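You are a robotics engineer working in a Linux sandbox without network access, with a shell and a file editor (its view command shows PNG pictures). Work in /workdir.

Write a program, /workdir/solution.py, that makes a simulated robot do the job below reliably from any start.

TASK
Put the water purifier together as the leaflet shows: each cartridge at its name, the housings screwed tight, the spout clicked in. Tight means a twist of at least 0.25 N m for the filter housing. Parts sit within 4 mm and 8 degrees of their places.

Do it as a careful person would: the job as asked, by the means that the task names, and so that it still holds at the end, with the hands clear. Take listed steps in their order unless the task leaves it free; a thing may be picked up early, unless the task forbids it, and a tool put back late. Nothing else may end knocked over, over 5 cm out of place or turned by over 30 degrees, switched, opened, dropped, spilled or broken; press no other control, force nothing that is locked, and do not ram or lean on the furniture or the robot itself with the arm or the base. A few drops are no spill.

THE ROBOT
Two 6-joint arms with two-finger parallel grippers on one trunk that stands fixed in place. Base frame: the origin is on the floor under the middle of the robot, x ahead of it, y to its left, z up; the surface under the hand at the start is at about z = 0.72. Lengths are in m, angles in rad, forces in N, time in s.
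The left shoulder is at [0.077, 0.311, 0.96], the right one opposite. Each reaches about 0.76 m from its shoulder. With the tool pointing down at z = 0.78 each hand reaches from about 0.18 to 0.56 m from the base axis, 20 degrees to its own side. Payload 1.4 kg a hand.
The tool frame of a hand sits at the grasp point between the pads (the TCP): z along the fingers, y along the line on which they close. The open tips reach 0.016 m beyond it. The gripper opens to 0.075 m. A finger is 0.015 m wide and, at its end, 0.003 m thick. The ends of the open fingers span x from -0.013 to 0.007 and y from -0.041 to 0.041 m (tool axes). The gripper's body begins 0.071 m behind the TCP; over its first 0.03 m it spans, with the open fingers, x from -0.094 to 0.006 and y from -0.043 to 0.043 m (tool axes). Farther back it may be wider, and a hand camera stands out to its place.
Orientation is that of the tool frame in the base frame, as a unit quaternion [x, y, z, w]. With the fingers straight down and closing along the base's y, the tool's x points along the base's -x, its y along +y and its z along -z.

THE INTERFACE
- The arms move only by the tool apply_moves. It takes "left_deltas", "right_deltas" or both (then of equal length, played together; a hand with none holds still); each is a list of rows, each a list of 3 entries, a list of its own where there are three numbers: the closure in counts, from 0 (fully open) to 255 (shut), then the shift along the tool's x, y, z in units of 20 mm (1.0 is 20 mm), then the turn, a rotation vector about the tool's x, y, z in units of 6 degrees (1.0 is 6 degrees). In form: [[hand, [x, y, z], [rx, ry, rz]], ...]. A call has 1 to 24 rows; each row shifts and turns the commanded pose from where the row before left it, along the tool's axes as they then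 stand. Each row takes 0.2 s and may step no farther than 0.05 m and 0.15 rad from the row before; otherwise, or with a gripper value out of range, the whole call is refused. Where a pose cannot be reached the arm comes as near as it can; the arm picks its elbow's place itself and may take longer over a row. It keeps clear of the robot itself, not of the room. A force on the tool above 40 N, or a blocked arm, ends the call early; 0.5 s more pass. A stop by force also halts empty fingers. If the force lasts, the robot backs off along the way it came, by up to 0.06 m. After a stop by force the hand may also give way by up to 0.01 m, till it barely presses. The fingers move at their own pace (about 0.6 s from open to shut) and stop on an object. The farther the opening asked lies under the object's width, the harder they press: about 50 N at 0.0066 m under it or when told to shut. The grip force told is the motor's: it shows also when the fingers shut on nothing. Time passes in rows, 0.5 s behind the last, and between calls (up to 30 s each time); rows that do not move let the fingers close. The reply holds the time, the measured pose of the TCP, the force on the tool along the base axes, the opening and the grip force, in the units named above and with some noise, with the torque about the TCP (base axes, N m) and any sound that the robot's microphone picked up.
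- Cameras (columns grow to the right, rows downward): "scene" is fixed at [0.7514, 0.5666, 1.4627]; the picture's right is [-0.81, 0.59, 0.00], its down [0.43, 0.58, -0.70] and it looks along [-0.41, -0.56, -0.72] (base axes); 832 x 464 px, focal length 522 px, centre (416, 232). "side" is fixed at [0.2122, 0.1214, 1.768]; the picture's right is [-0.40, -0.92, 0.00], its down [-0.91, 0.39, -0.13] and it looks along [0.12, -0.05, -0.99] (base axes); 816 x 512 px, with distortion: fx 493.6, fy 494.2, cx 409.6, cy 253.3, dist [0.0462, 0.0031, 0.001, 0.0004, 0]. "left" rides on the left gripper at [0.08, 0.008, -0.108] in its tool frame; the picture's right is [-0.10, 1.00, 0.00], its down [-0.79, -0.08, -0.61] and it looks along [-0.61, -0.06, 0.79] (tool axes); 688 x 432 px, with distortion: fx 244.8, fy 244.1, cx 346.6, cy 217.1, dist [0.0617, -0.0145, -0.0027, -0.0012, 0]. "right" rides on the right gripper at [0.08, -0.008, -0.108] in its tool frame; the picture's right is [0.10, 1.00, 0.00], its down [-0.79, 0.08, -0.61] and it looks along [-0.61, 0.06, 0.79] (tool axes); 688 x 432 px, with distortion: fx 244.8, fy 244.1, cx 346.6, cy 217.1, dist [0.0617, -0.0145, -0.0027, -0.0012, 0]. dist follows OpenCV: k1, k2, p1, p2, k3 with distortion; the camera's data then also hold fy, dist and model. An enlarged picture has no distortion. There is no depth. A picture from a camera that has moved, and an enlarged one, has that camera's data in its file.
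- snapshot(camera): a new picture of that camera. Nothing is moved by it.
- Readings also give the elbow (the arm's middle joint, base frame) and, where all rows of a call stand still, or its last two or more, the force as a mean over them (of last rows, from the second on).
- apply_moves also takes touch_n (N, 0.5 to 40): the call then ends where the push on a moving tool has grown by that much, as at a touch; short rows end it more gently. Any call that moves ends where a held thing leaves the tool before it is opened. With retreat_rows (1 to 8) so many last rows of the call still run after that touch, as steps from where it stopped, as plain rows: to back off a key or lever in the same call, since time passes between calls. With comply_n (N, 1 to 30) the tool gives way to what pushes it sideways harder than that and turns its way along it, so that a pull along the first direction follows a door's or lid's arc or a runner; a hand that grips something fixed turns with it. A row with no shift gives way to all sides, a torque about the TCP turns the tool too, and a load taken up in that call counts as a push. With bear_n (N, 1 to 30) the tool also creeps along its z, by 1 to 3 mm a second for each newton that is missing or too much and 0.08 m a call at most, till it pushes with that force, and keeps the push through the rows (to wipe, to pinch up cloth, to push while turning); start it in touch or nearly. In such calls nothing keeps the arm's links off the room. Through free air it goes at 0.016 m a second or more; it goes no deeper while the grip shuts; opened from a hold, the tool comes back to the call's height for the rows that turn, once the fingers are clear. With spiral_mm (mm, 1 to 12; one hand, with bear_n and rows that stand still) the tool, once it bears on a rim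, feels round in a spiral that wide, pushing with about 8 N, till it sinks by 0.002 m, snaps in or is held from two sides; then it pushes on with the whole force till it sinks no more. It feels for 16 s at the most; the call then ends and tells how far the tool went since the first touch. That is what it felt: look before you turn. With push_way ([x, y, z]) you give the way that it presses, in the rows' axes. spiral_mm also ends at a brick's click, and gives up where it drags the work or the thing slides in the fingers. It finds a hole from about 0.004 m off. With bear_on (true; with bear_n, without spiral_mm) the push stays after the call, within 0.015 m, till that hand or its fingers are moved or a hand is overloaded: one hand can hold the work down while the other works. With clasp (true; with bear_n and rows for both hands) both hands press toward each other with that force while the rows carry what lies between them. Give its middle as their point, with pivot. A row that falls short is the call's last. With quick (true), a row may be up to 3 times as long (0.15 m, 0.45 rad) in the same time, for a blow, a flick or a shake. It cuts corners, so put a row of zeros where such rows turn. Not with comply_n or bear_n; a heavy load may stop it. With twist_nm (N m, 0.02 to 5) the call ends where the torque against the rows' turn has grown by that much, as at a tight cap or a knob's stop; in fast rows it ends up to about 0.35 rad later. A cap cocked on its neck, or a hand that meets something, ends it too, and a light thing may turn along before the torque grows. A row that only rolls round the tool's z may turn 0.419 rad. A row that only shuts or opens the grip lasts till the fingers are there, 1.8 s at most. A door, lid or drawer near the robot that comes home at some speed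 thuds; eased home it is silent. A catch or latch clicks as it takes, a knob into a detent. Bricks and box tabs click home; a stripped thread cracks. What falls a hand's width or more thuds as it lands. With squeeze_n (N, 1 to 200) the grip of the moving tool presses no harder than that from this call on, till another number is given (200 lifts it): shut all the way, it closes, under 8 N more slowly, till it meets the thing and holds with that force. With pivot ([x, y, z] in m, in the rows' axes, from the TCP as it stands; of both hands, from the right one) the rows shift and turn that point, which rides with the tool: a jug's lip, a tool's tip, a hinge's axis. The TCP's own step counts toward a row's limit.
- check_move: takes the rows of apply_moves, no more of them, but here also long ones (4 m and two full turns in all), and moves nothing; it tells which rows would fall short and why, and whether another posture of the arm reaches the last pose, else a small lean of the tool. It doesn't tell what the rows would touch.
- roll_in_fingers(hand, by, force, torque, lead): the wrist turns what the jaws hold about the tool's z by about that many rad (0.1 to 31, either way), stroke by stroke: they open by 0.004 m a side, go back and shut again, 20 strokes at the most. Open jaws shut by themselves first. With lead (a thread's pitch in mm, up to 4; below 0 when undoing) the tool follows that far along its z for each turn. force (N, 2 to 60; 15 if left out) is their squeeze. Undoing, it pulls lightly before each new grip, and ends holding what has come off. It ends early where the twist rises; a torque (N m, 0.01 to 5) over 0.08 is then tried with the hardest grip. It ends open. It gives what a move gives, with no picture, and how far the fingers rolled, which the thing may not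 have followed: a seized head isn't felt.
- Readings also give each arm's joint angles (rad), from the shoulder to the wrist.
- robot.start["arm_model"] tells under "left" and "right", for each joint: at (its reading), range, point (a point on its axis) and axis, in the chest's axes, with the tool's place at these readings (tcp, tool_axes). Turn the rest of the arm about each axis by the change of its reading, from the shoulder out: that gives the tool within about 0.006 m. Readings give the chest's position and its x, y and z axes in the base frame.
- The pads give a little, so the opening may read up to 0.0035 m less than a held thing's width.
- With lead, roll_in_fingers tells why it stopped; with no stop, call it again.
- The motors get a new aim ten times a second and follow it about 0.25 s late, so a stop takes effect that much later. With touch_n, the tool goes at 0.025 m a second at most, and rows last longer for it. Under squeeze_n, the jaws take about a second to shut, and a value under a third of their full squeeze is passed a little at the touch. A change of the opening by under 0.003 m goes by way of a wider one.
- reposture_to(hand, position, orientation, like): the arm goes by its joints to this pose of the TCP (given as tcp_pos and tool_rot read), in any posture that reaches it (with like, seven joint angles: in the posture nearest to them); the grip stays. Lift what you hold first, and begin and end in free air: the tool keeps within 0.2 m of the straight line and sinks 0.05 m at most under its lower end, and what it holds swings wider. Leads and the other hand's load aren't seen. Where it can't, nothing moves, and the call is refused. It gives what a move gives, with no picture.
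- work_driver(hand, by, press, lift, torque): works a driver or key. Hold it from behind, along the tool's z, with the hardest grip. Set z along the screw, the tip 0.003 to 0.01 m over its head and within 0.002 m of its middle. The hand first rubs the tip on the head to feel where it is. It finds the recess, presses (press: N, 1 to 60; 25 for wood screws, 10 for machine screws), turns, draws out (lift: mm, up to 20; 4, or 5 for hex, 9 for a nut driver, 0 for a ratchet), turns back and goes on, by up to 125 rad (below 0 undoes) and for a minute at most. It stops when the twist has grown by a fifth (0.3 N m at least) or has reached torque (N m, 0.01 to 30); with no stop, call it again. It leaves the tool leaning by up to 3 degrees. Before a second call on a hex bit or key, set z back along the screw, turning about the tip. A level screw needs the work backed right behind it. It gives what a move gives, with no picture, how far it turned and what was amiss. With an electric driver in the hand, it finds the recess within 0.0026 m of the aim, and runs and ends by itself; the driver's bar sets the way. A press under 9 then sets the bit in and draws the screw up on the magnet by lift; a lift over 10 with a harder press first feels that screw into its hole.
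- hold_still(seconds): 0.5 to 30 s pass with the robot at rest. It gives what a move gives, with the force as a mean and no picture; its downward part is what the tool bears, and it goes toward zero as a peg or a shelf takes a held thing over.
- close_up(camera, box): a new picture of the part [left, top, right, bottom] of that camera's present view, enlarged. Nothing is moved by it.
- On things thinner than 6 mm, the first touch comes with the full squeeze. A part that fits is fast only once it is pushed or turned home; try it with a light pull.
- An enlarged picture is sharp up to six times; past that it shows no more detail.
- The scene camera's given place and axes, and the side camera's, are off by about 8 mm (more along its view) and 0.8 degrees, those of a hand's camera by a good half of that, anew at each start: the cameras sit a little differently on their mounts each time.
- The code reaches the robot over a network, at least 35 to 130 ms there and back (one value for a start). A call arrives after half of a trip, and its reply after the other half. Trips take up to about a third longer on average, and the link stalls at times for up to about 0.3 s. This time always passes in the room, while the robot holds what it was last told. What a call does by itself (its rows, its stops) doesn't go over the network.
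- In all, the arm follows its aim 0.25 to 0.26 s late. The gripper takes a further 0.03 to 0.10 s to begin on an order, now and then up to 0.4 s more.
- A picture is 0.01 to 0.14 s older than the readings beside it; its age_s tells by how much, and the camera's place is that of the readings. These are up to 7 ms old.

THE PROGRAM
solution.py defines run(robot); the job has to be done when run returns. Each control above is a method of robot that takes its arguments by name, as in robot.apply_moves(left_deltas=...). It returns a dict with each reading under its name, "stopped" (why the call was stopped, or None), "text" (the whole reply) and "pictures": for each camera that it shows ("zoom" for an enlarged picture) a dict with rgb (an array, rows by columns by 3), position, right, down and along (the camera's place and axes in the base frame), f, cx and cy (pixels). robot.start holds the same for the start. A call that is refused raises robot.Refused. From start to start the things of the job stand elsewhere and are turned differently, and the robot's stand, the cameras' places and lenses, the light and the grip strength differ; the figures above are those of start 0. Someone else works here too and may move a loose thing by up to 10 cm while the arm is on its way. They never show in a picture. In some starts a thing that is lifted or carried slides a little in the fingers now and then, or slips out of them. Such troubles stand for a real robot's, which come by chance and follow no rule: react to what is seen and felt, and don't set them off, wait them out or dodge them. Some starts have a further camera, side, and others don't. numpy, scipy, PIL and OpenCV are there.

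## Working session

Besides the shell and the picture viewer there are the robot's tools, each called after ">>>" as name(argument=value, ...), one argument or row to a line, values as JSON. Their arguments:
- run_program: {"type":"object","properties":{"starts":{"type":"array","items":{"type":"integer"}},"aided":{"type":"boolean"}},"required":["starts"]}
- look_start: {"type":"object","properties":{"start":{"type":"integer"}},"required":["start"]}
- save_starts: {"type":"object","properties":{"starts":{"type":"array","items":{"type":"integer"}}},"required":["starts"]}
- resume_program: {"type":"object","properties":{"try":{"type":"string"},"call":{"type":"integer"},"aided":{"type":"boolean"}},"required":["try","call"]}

Start 0 reads:
time_s: 0.0
left_tcp_pos: [0.2653, 0.4536, 0.976]
left_tool_rot: [-0.008, 1.0, -0.008, -0.01]
left_wrist_force: [0.6, 0.1, 0.0]
left_torque: [-0.05, 0.03, 0.0]
left_opening: 0.075
left_finger_force: 0.0
left_joint angles: [-0.555, 0.105, 0.0, 1.735, 1.328, 1.569, -0.539]
left_elbow: [0.0992, 0.3243, 1.2233]
right_tcp_pos: [0.3174, -0.1145, 0.952]
right_tool_rot: [-0.007, 1.0, -0.003, 0.012]
right_wrist_force: [0.2, -0.3, 1.3]
right_torque: [-0.01, -0.04, 0.0]
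right_opening: 0.0746
right_finger_force: 0.0
right_joint angles: [0.562, 0.3, 0.0, 1.585, 1.237, 1.588, 0.548]
right_elbow: [0.1436, -0.2457, 1.21]
chest position: [0.0003, -0.0001, 0.9601]
chest axes: [[1.0, 0.0, 0.0], [0.0, 1.0, 0.0], [0.0, 0.0, 1.0]]
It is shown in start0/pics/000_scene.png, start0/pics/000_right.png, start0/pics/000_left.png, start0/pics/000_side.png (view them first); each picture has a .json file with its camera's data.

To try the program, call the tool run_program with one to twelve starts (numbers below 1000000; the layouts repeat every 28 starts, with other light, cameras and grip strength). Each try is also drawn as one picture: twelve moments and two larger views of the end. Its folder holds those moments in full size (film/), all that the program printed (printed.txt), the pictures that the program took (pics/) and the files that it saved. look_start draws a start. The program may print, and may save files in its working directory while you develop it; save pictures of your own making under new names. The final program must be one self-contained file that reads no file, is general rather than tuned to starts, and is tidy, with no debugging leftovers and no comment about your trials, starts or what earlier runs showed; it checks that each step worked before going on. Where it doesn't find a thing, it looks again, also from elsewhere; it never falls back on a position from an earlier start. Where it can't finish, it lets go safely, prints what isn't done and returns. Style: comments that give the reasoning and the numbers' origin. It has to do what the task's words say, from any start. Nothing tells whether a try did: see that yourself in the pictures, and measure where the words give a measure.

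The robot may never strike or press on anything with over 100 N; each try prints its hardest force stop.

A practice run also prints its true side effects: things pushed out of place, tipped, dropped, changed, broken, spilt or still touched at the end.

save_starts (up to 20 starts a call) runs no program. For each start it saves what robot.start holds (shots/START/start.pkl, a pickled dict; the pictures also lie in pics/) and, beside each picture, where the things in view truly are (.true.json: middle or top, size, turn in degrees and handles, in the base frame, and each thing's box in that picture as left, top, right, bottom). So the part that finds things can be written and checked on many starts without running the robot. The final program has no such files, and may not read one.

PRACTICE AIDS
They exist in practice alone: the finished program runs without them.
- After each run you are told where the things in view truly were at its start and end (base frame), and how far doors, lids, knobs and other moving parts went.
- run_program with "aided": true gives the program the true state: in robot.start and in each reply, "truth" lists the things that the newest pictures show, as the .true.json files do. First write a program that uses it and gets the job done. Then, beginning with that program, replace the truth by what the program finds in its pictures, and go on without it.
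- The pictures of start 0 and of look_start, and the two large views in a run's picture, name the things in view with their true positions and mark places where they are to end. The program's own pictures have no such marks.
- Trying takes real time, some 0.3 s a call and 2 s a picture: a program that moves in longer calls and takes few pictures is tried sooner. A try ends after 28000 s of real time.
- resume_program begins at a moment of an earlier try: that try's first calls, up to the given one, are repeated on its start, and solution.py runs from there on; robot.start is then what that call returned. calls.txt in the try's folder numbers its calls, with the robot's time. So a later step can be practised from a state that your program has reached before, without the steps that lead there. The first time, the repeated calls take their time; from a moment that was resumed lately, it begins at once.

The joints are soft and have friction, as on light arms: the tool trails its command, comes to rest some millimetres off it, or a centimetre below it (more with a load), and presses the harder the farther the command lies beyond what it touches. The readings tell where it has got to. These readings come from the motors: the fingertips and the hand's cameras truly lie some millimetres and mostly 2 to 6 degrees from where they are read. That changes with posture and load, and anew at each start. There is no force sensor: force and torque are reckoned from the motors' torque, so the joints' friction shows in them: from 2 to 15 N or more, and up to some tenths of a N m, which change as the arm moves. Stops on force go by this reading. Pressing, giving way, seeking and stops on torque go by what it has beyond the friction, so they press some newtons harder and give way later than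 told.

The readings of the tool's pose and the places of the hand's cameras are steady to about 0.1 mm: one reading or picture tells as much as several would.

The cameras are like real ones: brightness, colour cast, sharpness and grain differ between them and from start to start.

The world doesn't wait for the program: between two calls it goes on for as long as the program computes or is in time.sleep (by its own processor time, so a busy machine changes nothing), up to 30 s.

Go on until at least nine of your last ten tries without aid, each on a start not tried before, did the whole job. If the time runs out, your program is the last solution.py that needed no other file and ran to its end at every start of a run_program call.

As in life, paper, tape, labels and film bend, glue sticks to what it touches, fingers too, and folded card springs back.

```bash
cd /workdir; ls -laR . | head -60; cat start0/pics/*.json; nproc; free -g; python3 -c "import cv2, scipy, numpy; print(cv2.__version__, scipy.__version__, numpy.__version__)"; pip list 2>/dev/null
```

```text
.:
total 16
drwxr-xr-x  4 agent agent 4096 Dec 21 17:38 .
drwxr-xr-x 22 root  root  4096 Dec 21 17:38 ..
drwxr-xr-x  2 agent agent 4096 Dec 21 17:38 pics
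drwxr-xr-x  3 agent agent 4096 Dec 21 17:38 start0

./pics:
total 8
drwxr-xr-x 2 agent agent 4096 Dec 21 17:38 .
drwxr-xr-x 4 agent agent 4096 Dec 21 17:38 ..

./start0:
total 12
drwxr-xr-x 3 agent agent 4096 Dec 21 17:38 .
drwxr-xr-x 4 agent agent 4096 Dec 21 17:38 ..
drwxr-xr-x 2 agent agent 4096 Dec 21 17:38 pics

./start0/pics:
total 2020
drwxr-xr-x 2 agent agent   4096 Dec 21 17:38 .
drwxr-xr-x 3 agent agent   4096 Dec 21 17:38 ..
-rw-r--r-- 1 agent agent    277 Jan  1  1970 000_left.json
-rw-r--r-- 1 agent agent 406588 Jan  1  1970 000_left.png
-rw-r--r-- 1 agent agent    276 Jan  1  1970 000_right.json
-rw-r--r-- 1 agent agent 418390 Jan  1  1970 000_right.png
-rw-r--r-- 1 agent agent    197 Jan  1  1970 000_scene.json
-rw-r--r-- 1 agent agent 621335 Jan  1  1970 000_scene.png
-rw-r--r-- 1 agent agent    273 Jan  1  1970 000_side.json
-rw-r--r-- 1 agent agent 589679 Jan  1  1970 000_side.png
{"position": [0.1884, 0.4617, 1.0866], "right": [0.082, 0.9964, -0.018], "down": [0.8013, -0.0551, 0.5956], "along": [0.5926, -0.0632, -0.803], "f": 244.8, "cx": 346.6, "cy": 217.1, "fy": 244.1, "dist": [0.0617, -0.0145, -0.0027, -0.0012, 0], "model": "radial", "age_s": 0.052}{"position": [0.235, -0.123, 1.0581], "right": [-0.1101, 0.9939, -0.0082], "down": [0.7712, 0.0906, 0.6301], "along": [0.627, 0.063, -0.7764], "f": 244.8, "cx": 346.6, "cy": 217.1, "fy": 244.1, "dist": [0.0617, -0.0145, -0.0027, -0.0012, 0], "model": "radial", "age_s": 0.038}{"position": [0.7514, 0.5666, 1.4627], "right": [-0.8058, 0.5922, 0.0], "down": [0.4251, 0.5784, -0.6963], "along": [-0.4123, -0.561, -0.7178], "f": 522.0, "cx": 416.0, "cy": 232.0, "age_s": 0.085}{"position": [0.2122, 0.1214, 1.768], "right": [-0.3959, -0.9183, 0.0], "down": [-0.911, 0.3928, -0.1254], "along": [0.1152, -0.0497, -0.9921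], "f": 493.6, "cx": 409.6, "cy": 253.3, "fy": 494.2, "dist": [0.0462, 0.0031, 0.001, 0.0004, 0], "model": "radial", "age_s": 0.035}2
               total        used        free      shared  buff/cache   available
Mem:               3           0           3           0           0           3
Swap:              0           0           0
4.12.0 1.16.1 2.3.5
```

View /workdir/start0/pics/000_scene.png

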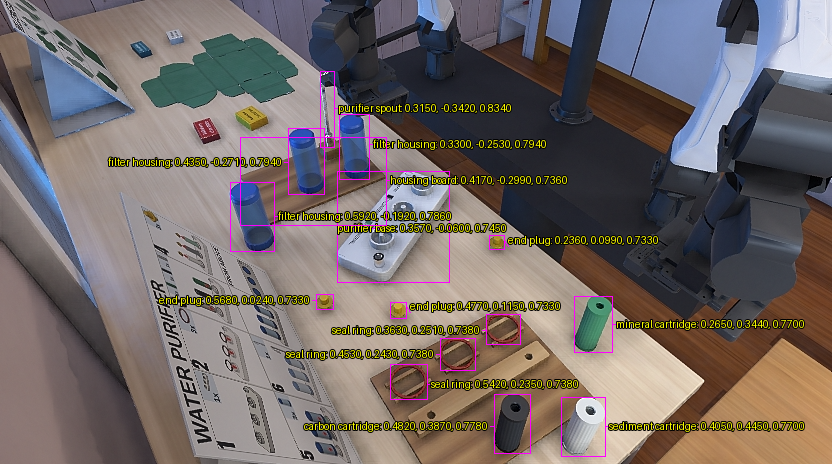

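View /workdir/start0/pics/000_right.png

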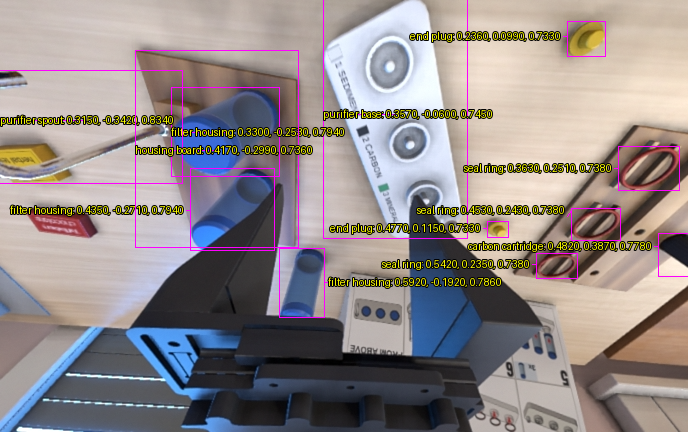

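View /workdir/start0/pics/000_left.png

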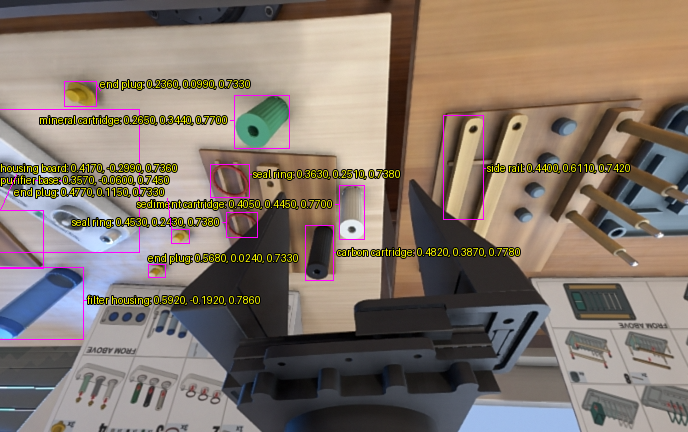

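View /workdir/start0/pics/000_side.png

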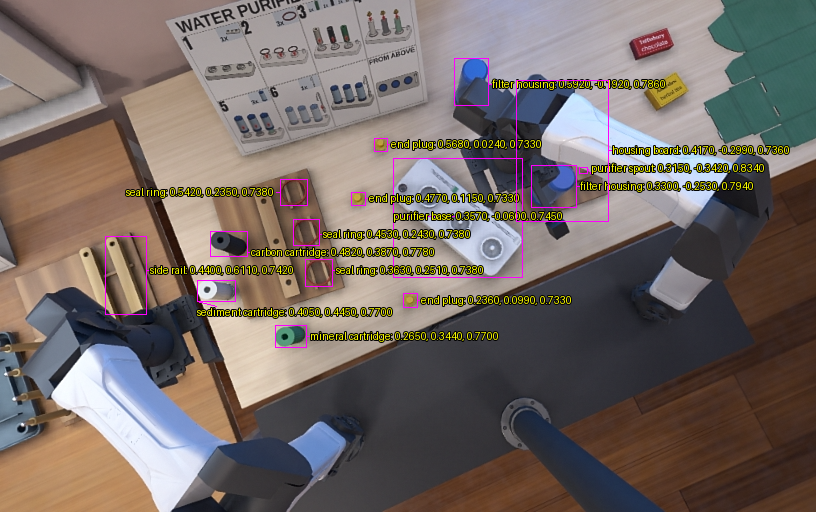

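>>> save_starts(
  starts=[0,1,2,3,4,5,6,7,8,9,10,11,12,13],
)

```text
shots/0: start.pkl, pics/000_scene.true.json, pics/000_right.true.json, pics/000_left.true.json, pics/000_side.true.json
shots/1: start.pkl, pics/000_scene.true.json, pics/000_right.true.json, pics/000_left.true.json, pics/000_side.true.json
shots/2: start.pkl, pics/000_scene.true.json, pics/000_right.true.json, pics/000_left.true.json, pics/000_side.true.json
shots/3: start.pkl, pics/000_scene.true.json, pics/000_right.true.json, pics/000_left.true.json, pics/000_side.true.json
shots/4: start.pkl, pics/000_scene.true.json, pics/000_right.true.json, pics/000_left.true.json, pics/000_side.true.json
shots/5: start.pkl, pics/000_scene.true.json, pics/000_right.true.json, pics/000_left.true.json, pics/000_side.true.json
shots/6: start.pkl, pics/000_scene.true.json, pics/000_right.true.json, pics/000_left.true.json, pics/000_side.true.json
shots/7: start.pkl, pics/000_scene.true.json, pics/000_right.true.json, pics/000_left.true.json, pics/000_side.true.json
shots/8: start.pkl, pics/000_scene.true.json, pics/000_right.true.json, pics/000_left.true.json, pics/000_side.true.json
shots/9: start.pkl, pics/000_scene.true.json, pics/000_right.true.json, pics/000_left.true.json, pics/000_side.true.json
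shots/10: start.pkl, pics/000_scene.true.json, pics/000_right.true.json, pics/000_left.true.json, pics/000_side.true.json
shots/11: start.pkl, pics/000_scene.true.json, pics/000_right.true.json, pics/000_left.true.json, pics/000_side.true.json
shots/12: start.pkl, pics/000_scene.true.json, pics/000_right.true.json, pics/000_left.true.json, pics/000_side.true.json
shots/13: start.pkl, pics/000_scene.true.json, pics/000_right.true.json, pics/000_left.true.json, pics/000_side.true.json
```

```bash
cd /workdir; cat > solution.py <<'E'
import pickle
def run(robot):
    s=robot.start
    print({k:v for k,v in s.items() if k!='pictures'})
    robot.close_up(camera="side", box=[150,0,440,170])
    robot.close_up(camera="side", box=[170,20,310,110])
    robot.close_up(camera="side", box=[290,0,430,90])
    robot.close_up(camera="side", box=[200,80,340,170])
    robot.close_up(camera="side", box=[300,50,440,140])
    robot.close_up(camera="scene", box=[130,190,380,464])
    robot.close_up(camera="scene", box=[320,160,470,290])
    robot.close_up(camera="scene", box=[220,60,400,260])
    robot.close_up(camera="scene", box=[360,290,620,464])
    robot.close_up(camera="right", box=[310,0,480,250])
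E
```

```text
(no output)
```

>>> run_program(
  starts=[0],
  aided=true,
)

```text
start 0: the program ran to its end; ended at 1 s after 10 calls; force stops 0; side effects: none; picture: runs/002_start0/film.png
truly, at the start (base frame, m): purifier base middle [0.357, -0.06, 0.745], turned 26.0 degrees; seal ring middle [0.363, 0.251, 0.738], turned -95.0 degrees; sediment cartridge middle [0.405, 0.445, 0.77], turned -48.0 degrees; end plug middle [0.236, 0.099, 0.733], turned -8.0 degrees; seal ring middle [0.453, 0.243, 0.738], turned -95.0 degrees; carbon cartridge middle [0.482, 0.387, 0.778], turned -22.0 degrees; end plug middle [0.568, 0.024, 0.733], turned -44.0 degrees; seal ring middle [0.542, 0.235, 0.738], turned -95.0 degrees; mineral cartridge middle [0.265, 0.344, 0.77], turned -43.0 degrees; end plug middle [0.477, 0.115, 0.733], turned -111.0 degrees; filter housing middle [0.33, -0.253, 0.794], turned -94.0 degrees; filter housing middle [0.435, -0.271, 0.794], turned -74.0 degrees; filter housing middle [0.592, -0.192, 0.786], turned -177.0 degrees; purifier spout middle [0.315, -0.342, 0.834], turned -94.0 degrees; housing board middle [0.417, -0.299, 0.736], turned -94.0 degrees; side rail middle [0.44, 0.611, 0.742], turned 0.0 degrees
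truly, at the end (base frame, m): purifier base middle [0.357, -0.06, 0.745], turned 26.0 degrees; seal ring middle [0.363, 0.251, 0.738], turned -95.0 degrees; sediment cartridge middle [0.405, 0.445, 0.77], turned -48.0 degrees; end plug middle [0.236, 0.099, 0.733], turned -8.0 degrees; seal ring middle [0.453, 0.243, 0.738], turned -95.0 degrees; carbon cartridge middle [0.482, 0.387, 0.778], turned -22.0 degrees; end plug middle [0.568, 0.024, 0.733], turned -44.0 degrees; seal ring middle [0.542, 0.235, 0.738], turned -95.0 degrees; mineral cartridge middle [0.265, 0.344, 0.77], turned -43.0 degrees; end plug middle [0.477, 0.115, 0.733], turned -111.0 degrees; filter housing middle [0.33, -0.253, 0.794], turned -94.0 degrees; filter housing middle [0.435, -0.271, 0.794], turned -74.0 degrees; filter housing middle [0.592, -0.192, 0.786], turned -177.0 degrees; purifier spout middle [0.315, -0.342, 0.834], turned -94.0 degrees; housing board middle [0.417, -0.299, 0.736], turned -94.0 degrees; side rail middle [0.44, 0.611, 0.742], turned 0.0 degrees
, 0.027], 'yaw': -111.0, 'tilt': 0, 'foot_top_z': [0.72, 0.747]}, {'name': 'filter housing', 'centre': [0.33, -0.253, 0.794], 'size': [0.054, 0.054, 0.132], 'yaw': -94.0, 'tilt': 0, 'foot_top_z': [0.728, 0.86]}, {'name': 'filter housing', 'centre': [0.435, -0.271, 0.794], 'size': [0.054, 0.054, 0.132], 'yaw': -74.0, 'tilt': 0, 'foot_top_z': [0.728, 0.86]}, {'name': 'filter housing', 'centre': [0.592, -0.192, 0.786], 'size': [0.054, 0.054, 0.132], 'yaw': -177.0, 'tilt': 0, 'foot_top_z': [0.72, 0.852]}, {'name': 'purifier spout', 'centre': [0.315, -0.342, 0.834], 'size': [0.018, 0.069, 0.201], 'yaw': -94.0, 'tilt': 1, 'foot_top_z': [0.733, 0.936]}, {'name': 'housing board', 'centre': [0.417, -0.299, 0.736], 'size': [0.18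, 0.27, 0.032], 'yaw': -94.0, 'tilt': 0, 'foot_top_z': [0.72, 0.752]}, {'name': 'side rail', 'centre': [0.44, 0.611, 0.742], 'size': [0.314, 0.022, 0.012], 'yaw': 0.0, 'tilt': 0, 'foot_top_z': [0.736, 0.748]}], 'arm_model': {'left': {'at': [-0.55571, 0.10402, 0.0, 1.73556, 1.3282, 1.56888, -0.53983], 'range': [[-2.58309, 3.01942], [-1.53589, 2.05949], [0.0, 0.0], [0.03491, 3.05433], [-1.53589, 1.53589], [0.03491, 3.10669], [-2.05949, 2.05949]], 'point': [[0.06, 0.3, -0.0409], [0.077, 0.3105, 0.0], [0.077, 0.3105, 0.0], [0.1003, 0.325, 0.2626], [0.3145, 0.458, 0.2554], [0.3464, 0.4778, 0.1804], [0.3121, 0.4565, 0.1461]], 'axis': [[0.0, 0.0, -1.0], [-0.5275, 0.8495, 0.0], [0.0, 0.0, 0.0], [-0.5275, 0.8495, 0.0], [-0.5275, 0.8495, 0.0], [0.8492, 0.5274, -0.0261], [0.0212, 0.0155, 0.9997]], 'slides': [False, False, False, False, False, False, False], 'tcp': [0.2653, 0.4537, 0.0161], 'tool_axes': [[-0.9996, -0.0157, 0.0214], [-0.016, 0.9998, -0.0151], [-0.0212, -0.0155, -0.9997]]}, 'right': {'at': [0.56147, 0.30055, 0.0, 1.58511, 1.23796, 1.5879, 0.54821], 'range': [[-2.58309, 3.01942], [-1.53589, 2.05949], [0.0, 0.0], [0.03491, 3.05433], [-1.53589, 1.53589], [0.03491, 3.10669], [-2.05949, 2.05949]], 'point': [[0.06, -0.3, -0.0409], [0.0769, -0.2893, 0.0], [0.0769, -0.2893, 0.0], [0.1431, -0.2477, 0.2522], [0.356, -0.1138, 0.2333], [0.3906, -0.0921, 0.1601], [0.358, -0.1133, 0.1241]], 'axis': [[0.0, 0.0, 1.0], [-0.5325, 0.8465, 0.0], [0.0, 0.0, 0.0], [-0.5325, 0.8465, 0.0], [-0.5325, 0.8465, 0.0], [-0.8463, -0.5324, -0.018], [0.0244, -0.0049, -0.9997]], 'slides': [False, False, False, False, False, False, False], 'tcp': [0.3172, -0.1145, -0.008], 'tool_axes': [[-0.9996, -0.0132, -0.0243], [-0.0131, 0.9999, -0.0052], [0.0244, -0.0049, -0.9997]]}}}
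```

```bash
cd /workdir; ls -R runs shots/0 pics; cat runs/002_start0/calls.txt; python3 - <<'E'
import pickle,json
s=pickle.load(open('shots/0/start.pkl','rb'))
print({k:(v if k not in('pictures','arm_model') else '...') for k,v in s.items()})
print({k:{a:b for a,b in v.items() if a!='rgb'} for k,v in s['pictures'].items()})
for t in json.load(open('shots/0/pics/000_scene.true.json')): print(t)
E
```

```text
pics:

runs:
002_start0

runs/002_start0:
calls.txt
film
film.png
pics
printed.txt
solution.py

runs/002_start0/film:
00_0s.png
01_0s.png
02_0s.png
03_0s.png
04_0s.png
05_0s.png
06_1s.png
07_1s.png
08_1s.png
09_1s.png
10_1s.png
11_1s.png

runs/002_start0/pics:
000_left.json
000_left.png
000_right.json
000_right.png
000_scene.json
000_scene.png
000_side.json
000_side.png
001_zoom.json
001_zoom.png
002_zoom.json
002_zoom.png
003_zoom.json
003_zoom.png
004_zoom.json
004_zoom.png
005_zoom.json
005_zoom.png
006_zoom.json
006_zoom.png
007_zoom.json
007_zoom.png
008_zoom.json
008_zoom.png
009_zoom.json
009_zoom.png
010_zoom.json
010_zoom.png

shots/0:
pics
start.pkl

shots/0/pics:
000_left.json
000_left.png
000_left.true.json
000_right.json
000_right.png
000_right.true.json
000_scene.json
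000_scene.png
000_scene.true.json
000_side.json
000_side.png
000_side.true.json
1 0.1 s close_up
2 0.2 s close_up
3 0.3 s close_up
4 0.3 s close_up
5 0.4 s close_up
6 0.5 s close_up
7 0.6 s close_up
8 0.7 s close_up
9 0.8 s close_up
10 0.8 s close_up
{'stopped': None, 'text': 'time_s: 0.0\nleft_tcp_pos: [0.2653, 0.4536, 0.976]\nleft_tool_rot: [-0.008, 1.0, -0.008, -0.01]\nleft_wrist_force: [0.6, 0.1, 0.0]\nleft_torque: [-0.05, 0.03, 0.0]\nleft_opening: 0.075\nleft_finger_force: 0.0\nleft_joint angles: [-0.555, 0.105, 0.0, 1.735, 1.328, 1.569, -0.539]\nleft_elbow: [0.0992, 0.3243, 1.2233]\nright_tcp_pos: [0.3174, -0.1145, 0.952]\nright_tool_rot: [-0.007, 1.0, -0.003, 0.012]\nright_wrist_force: [0.2, -0.3, 1.3]\nright_torque: [-0.01, -0.04, 0.0]\nright_opening: 0.0746\nright_finger_force: 0.0\nright_joint angles: [0.562, 0.3, 0.0, 1.585, 1.237, 1.588, 0.548]\nright_elbow: [0.1436, -0.2457, 1.21]\nchest position: [0.0003, -0.0001, 0.9601]\nchest axes: [[1.0, 0.0, 0.0], [0.0, 1.0, 0.0], [0.0, 0.0, 1.0]]', 'time_s': 0.0, 'left_tcp_pos': [0.2653, 0.4536, 0.976], 'left_tool_rot': [-0.008, 1.0, -0.008, -0.01], 'left_wrist_force': [0.6, 0.1, 0.0], 'left_torque': [-0.05, 0.03, 0.0], 'left_opening': 0.075, 'left_finger_force': 0.0, 'left_joint angles': [-0.555, 0.105, 0.0, 1.735, 1.328, 1.569, -0.539], 'left_elbow': [0.0992, 0.3243, 1.2233], 'right_tcp_pos': [0.3174, -0.1145, 0.952], 'right_tool_rot': [-0.007, 1.0, -0.003, 0.012], 'right_wrist_force': [0.2, -0.3, 1.3], 'right_torque': [-0.01, -0.04, 0.0], 'right_opening': 0.0746, 'right_finger_force': 0.0, 'right_joint angles': [0.562, 0.3, 0.0, 1.585, 1.237, 1.588, 0.548], 'right_elbow': [0.1436, -0.2457, 1.21], 'chest position': [0.0003, -0.0001, 0.9601], 'chest axes': [[1.0, 0.0, 0.0], [0.0, 1.0, 0.0], [0.0, 0.0, 1.0]], 'pictures':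 '...', 'arm_model': '...'}
{'scene': {'position': array([0.7514, 0.5666, 1.4627]), 'right': array([-0.8058,  0.5922,  0.    ]), 'down': array([ 0.4251,  0.5784, -0.6963]), 'along': array([-0.4123, -0.561 , -0.7178]), 'f': 522.0, 'cx': 416.0, 'cy': 232.0, 'age_s': 0.085}, 'right': {'position': array([ 0.235 , -0.123 ,  1.0581]), 'right': array([-0.1101,  0.9939, -0.0082]), 'down': array([0.7712, 0.0906, 0.6301]), 'along': array([ 0.627 ,  0.063 , -0.7764]), 'f': 244.8, 'cx': 346.6, 'cy': 217.1, 'fy': 244.1, 'dist': array([ 0.0617, -0.0145, -0.0027, -0.0012,  0.    ]), 'model': 'radial', 'age_s': 0.038}, 'left': {'position': array([0.1884, 0.4617, 1.0866]), 'right': array([ 0.082 ,  0.9964, -0.018 ]), 'down': array([ 0.8013, -0.0551,  0.5956]), 'along': array([ 0.5926, -0.0632, -0.803 ]), 'f': 244.8, 'cx': 346.6, 'cy': 217.1, 'fy': 244.1, 'dist': array([ 0.0617, -0.0145, -0.0027, -0.0012,  0.    ]), 'model': 'radial', 'age_s': 0.052}, 'side': {'position': array([0.2122, 0.1214, 1.768 ]), 'right': array([-0.3959, -0.9183,  0.    ]), 'down': array([-0.911 ,  0.3928, -0.1254]), 'along': array([ 0.1152, -0.0497, -0.9921]), 'f': 493.6, 'cx': 409.6, 'cy': 253.3, 'fy': 494.2, 'dist': array([0.0462, 0.0031, 0.001 , 0.0004, 0.    ]), 'model': 'radial', 'age_s': 0.035}}
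time_s
things
```

View /workdir/runs/002_start0/pics/001_zoom.png

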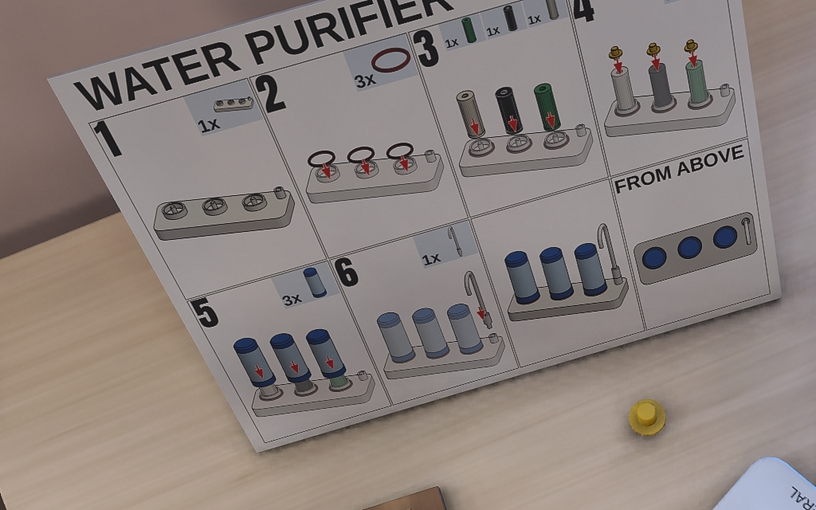

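View /workdir/runs/002_start0/pics/002_zoom.png

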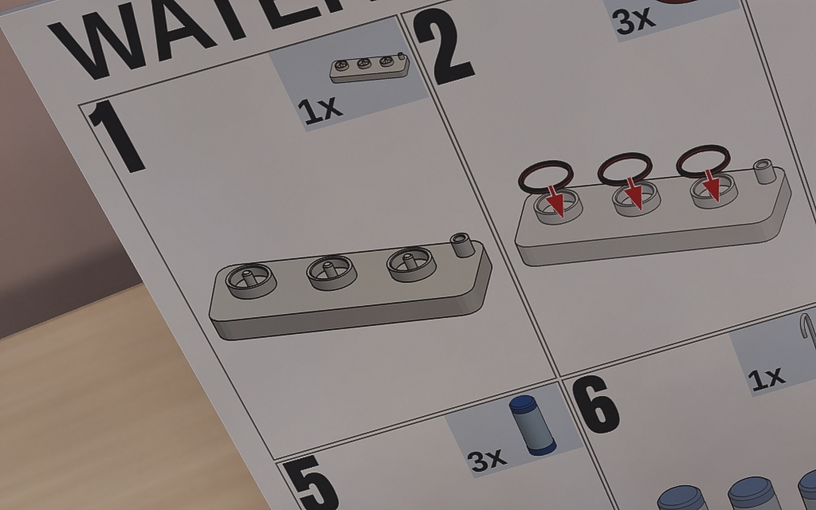

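View /workdir/runs/002_start0/pics/003_zoom.png

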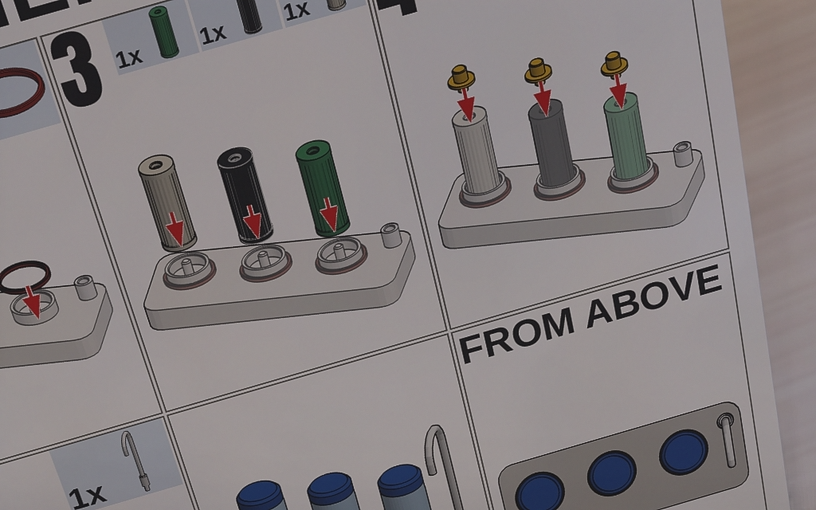

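View /workdir/runs/002_start0/pics/004_zoom.png

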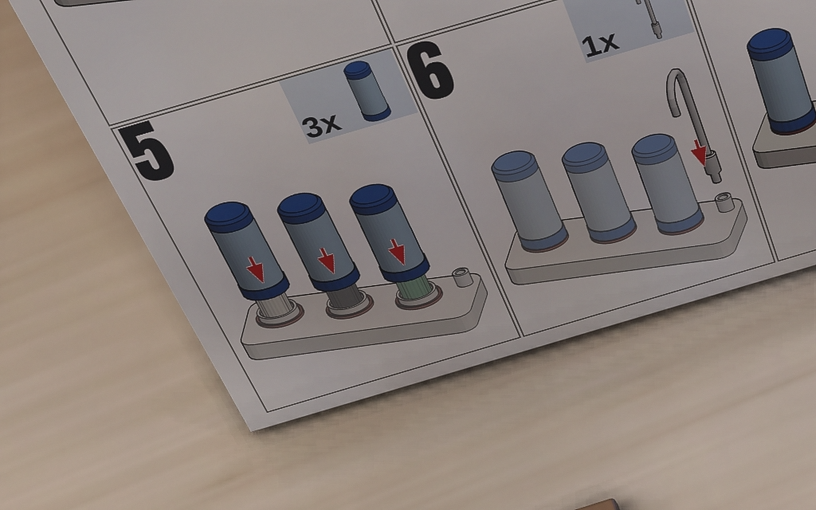

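View /workdir/runs/002_start0/pics/005_zoom.png

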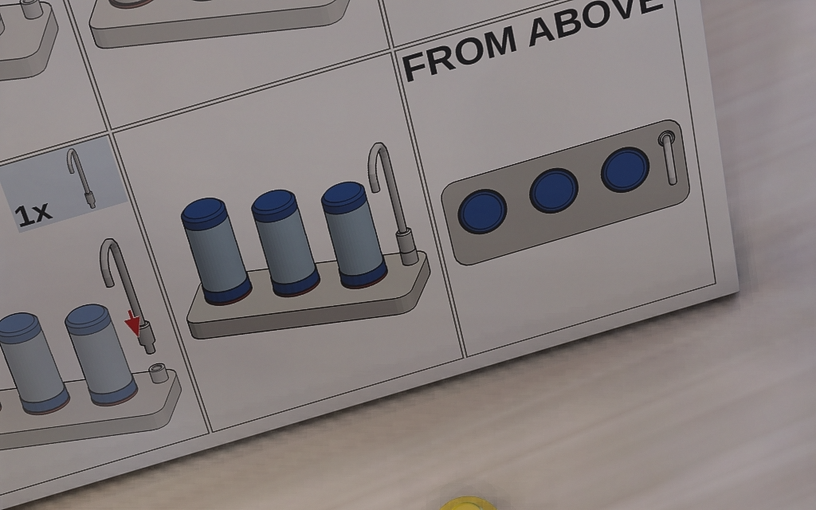

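```bash
cd /workdir; python3 - <<'E'
import pickle,json
for t in json.load(open('shots/0/pics/000_scene.true.json'))['things']: print(t)
E
```

```text
{'name': 'purifier base', 'centre': [0.357, -0.06, 0.745], 'size': [0.28, 0.11, 0.05], 'yaw': 26.0, 'tilt': 0, 'foot_top_z': [0.72, 0.77], 'box': [337, 171, 449, 282]}
{'name': 'seal ring', 'centre': [0.363, 0.251, 0.738], 'size': [0.055, 0.055, 0.005], 'yaw': -95.0, 'tilt': 0, 'foot_top_z': [0.736, 0.741], 'box': [486, 314, 520, 344]}
{'name': 'sediment cartridge', 'centre': [0.405, 0.445, 0.77], 'size': [0.035, 0.035, 0.1], 'yaw': -48.0, 'tilt': 0, 'foot_top_z': [0.72, 0.82], 'box': [561, 397, 605, 456]}
{'name': 'end plug', 'centre': [0.236, 0.099, 0.733], 'size': [0.028, 0.028, 0.027], 'yaw': -8.0, 'tilt': 0, 'foot_top_z': [0.72, 0.747], 'box': [489, 235, 504, 249]}
{'name': 'seal ring', 'centre': [0.453, 0.243, 0.738], 'size': [0.055, 0.055, 0.005], 'yaw': -95.0, 'tilt': 0, 'foot_top_z': [0.736, 0.741], 'box': [440, 338, 475, 370]}
{'name': 'carbon cartridge', 'centre': [0.482, 0.387, 0.778], 'size': [0.035, 0.035, 0.1], 'yaw': -22.0, 'tilt': 0, 'foot_top_z': [0.728, 0.828], 'box': [494, 394, 530, 453]}
{'name': 'end plug', 'centre': [0.568, 0.024, 0.733], 'size': [0.028, 0.028, 0.027], 'yaw': -44.0, 'tilt': 0, 'foot_top_z': [0.72, 0.747], 'box': [316, 294, 333, 309]}
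{'name': 'seal ring', 'centre': [0.542, 0.235, 0.738], 'size': [0.055, 0.055, 0.005], 'yaw': -95.0, 'tilt': 0, 'foot_top_z': [0.736, 0.741], 'box': [390, 364, 427, 399]}
{'name': 'mineral cartridge', 'centre': [0.265, 0.344, 0.77], 'size': [0.035, 0.035, 0.1], 'yaw': -43.0, 'tilt': 0, 'foot_top_z': [0.72, 0.82], 'box': [574, 296, 612, 352]}
{'name': 'end plug', 'centre': [0.477, 0.115, 0.733], 'size': [0.028, 0.028, 0.027], 'yaw': -111.0, 'tilt': 0, 'foot_top_z': [0.72, 0.747], 'box': [390, 302, 406, 318]}
{'name': 'filter housing', 'centre': [0.33, -0.253, 0.794], 'size': [0.054, 0.054, 0.132], 'yaw': -94.0, 'tilt': 0, 'foot_top_z': [0.728, 0.86], 'box': [339, 114, 369, 179]}
{'name': 'filter housing', 'centre': [0.435, -0.271, 0.794], 'size': [0.054, 0.054, 0.132], 'yaw': -74.0, 'tilt': 0, 'foot_top_z': [0.728, 0.86], 'box': [288, 128, 324, 194]}
{'name': 'filter housing', 'centre': [0.592, -0.192, 0.786], 'size': [0.054, 0.054, 0.132], 'yaw': -177.0, 'tilt': 0, 'foot_top_z': [0.72, 0.852], 'box': [230, 182, 274, 251]}
{'name': 'purifier spout', 'centre': [0.315, -0.342, 0.834], 'size': [0.018, 0.069, 0.201], 'yaw': -94.0, 'tilt': 1, 'foot_top_z': [0.733, 0.936], 'box': [320, 71, 334, 147]}
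{'name': 'housing board', 'centre': [0.417, -0.299, 0.736], 'size': [0.18, 0.27, 0.032], 'yaw': -94.0, 'tilt': 0, 'foot_top_z': [0.72, 0.752], 'box': [240, 137, 386, 225]}
{'name': 'side rail', 'centre': [0.44, 0.611, 0.742], 'size': [0.314, 0.022, 0.012], 'yaw': 0.0, 'tilt': 0, 'foot_top_z': [0.736, 0.748]}
```

View /workdir/runs/002_start0/pics/007_zoom.png

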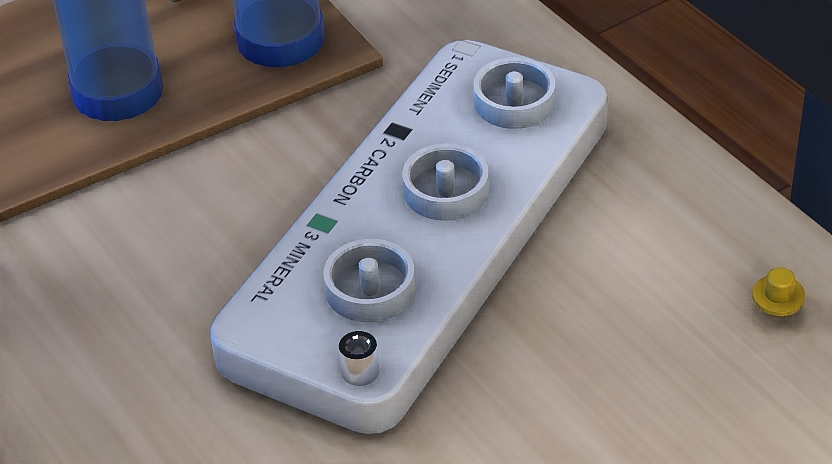

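View /workdir/runs/002_start0/pics/008_zoom.png

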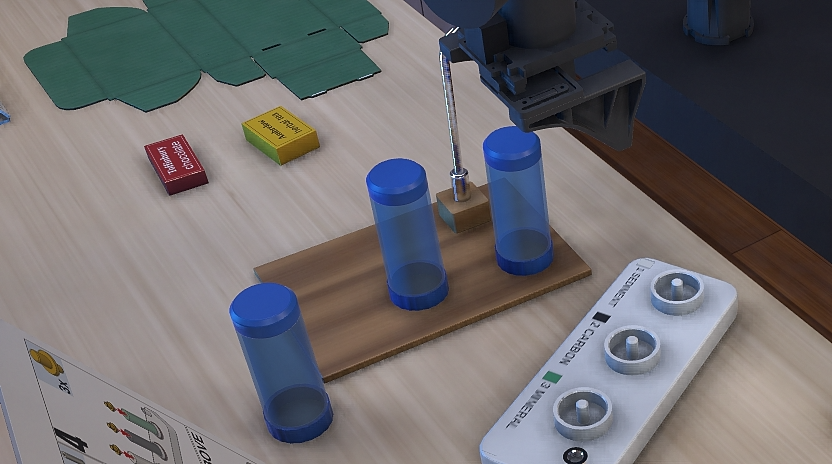

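View /workdir/runs/002_start0/pics/009_zoom.png

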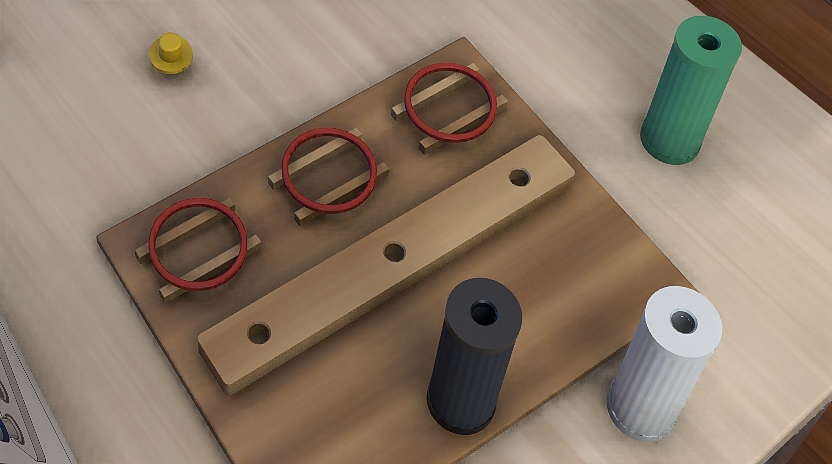

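View /workdir/runs/002_start0/pics/010_zoom.png

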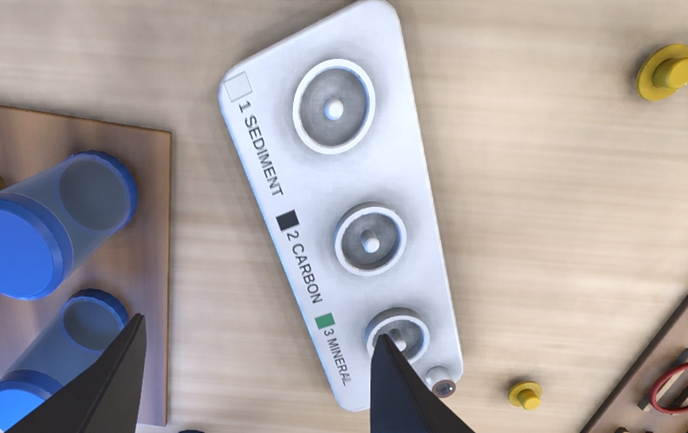

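>>> save_starts(
  starts=[28,29,30,31,32,33,34,35,36,37,38,39,40,41],
)

```text
shots/28: start.pkl, pics/000_scene.true.json, pics/000_right.true.json, pics/000_left.true.json, pics/000_side.true.json
shots/29: start.pkl, pics/000_scene.true.json, pics/000_right.true.json, pics/000_left.true.json, pics/000_side.true.json
shots/30: start.pkl, pics/000_scene.true.json, pics/000_right.true.json, pics/000_left.true.json, pics/000_side.true.json
shots/31: start.pkl, pics/000_scene.true.json, pics/000_right.true.json, pics/000_left.true.json, pics/000_side.true.json
shots/32: start.pkl, pics/000_scene.true.json, pics/000_right.true.json, pics/000_left.true.json, pics/000_side.true.json
shots/33: start.pkl, pics/000_scene.true.json, pics/000_right.true.json, pics/000_left.true.json, pics/000_side.true.json
shots/34: start.pkl, pics/000_scene.true.json, pics/000_right.true.json, pics/000_left.true.json, pics/000_side.true.json
shots/35: start.pkl, pics/000_scene.true.json, pics/000_right.true.json, pics/000_left.true.json, pics/000_side.true.json
shots/36: start.pkl, pics/000_scene.true.json, pics/000_right.true.json, pics/000_left.true.json, pics/000_side.true.json
shots/37: start.pkl, pics/000_scene.true.json, pics/000_right.true.json, pics/000_left.true.json, pics/000_side.true.json
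shots/38: start.pkl, pics/000_scene.true.json, pics/000_right.true.json, pics/000_left.true.json, pics/000_side.true.json
shots/39: start.pkl, pics/000_scene.true.json, pics/000_right.true.json, pics/000_left.true.json, pics/000_side.true.json
shots/40: start.pkl, pics/000_scene.true.json, pics/000_right.true.json, pics/000_left.true.json, pics/000_side.true.json
shots/41: start.pkl, pics/000_scene.true.json, pics/000_right.true.json, pics/000_left.true.json, pics/000_side.true.json
```

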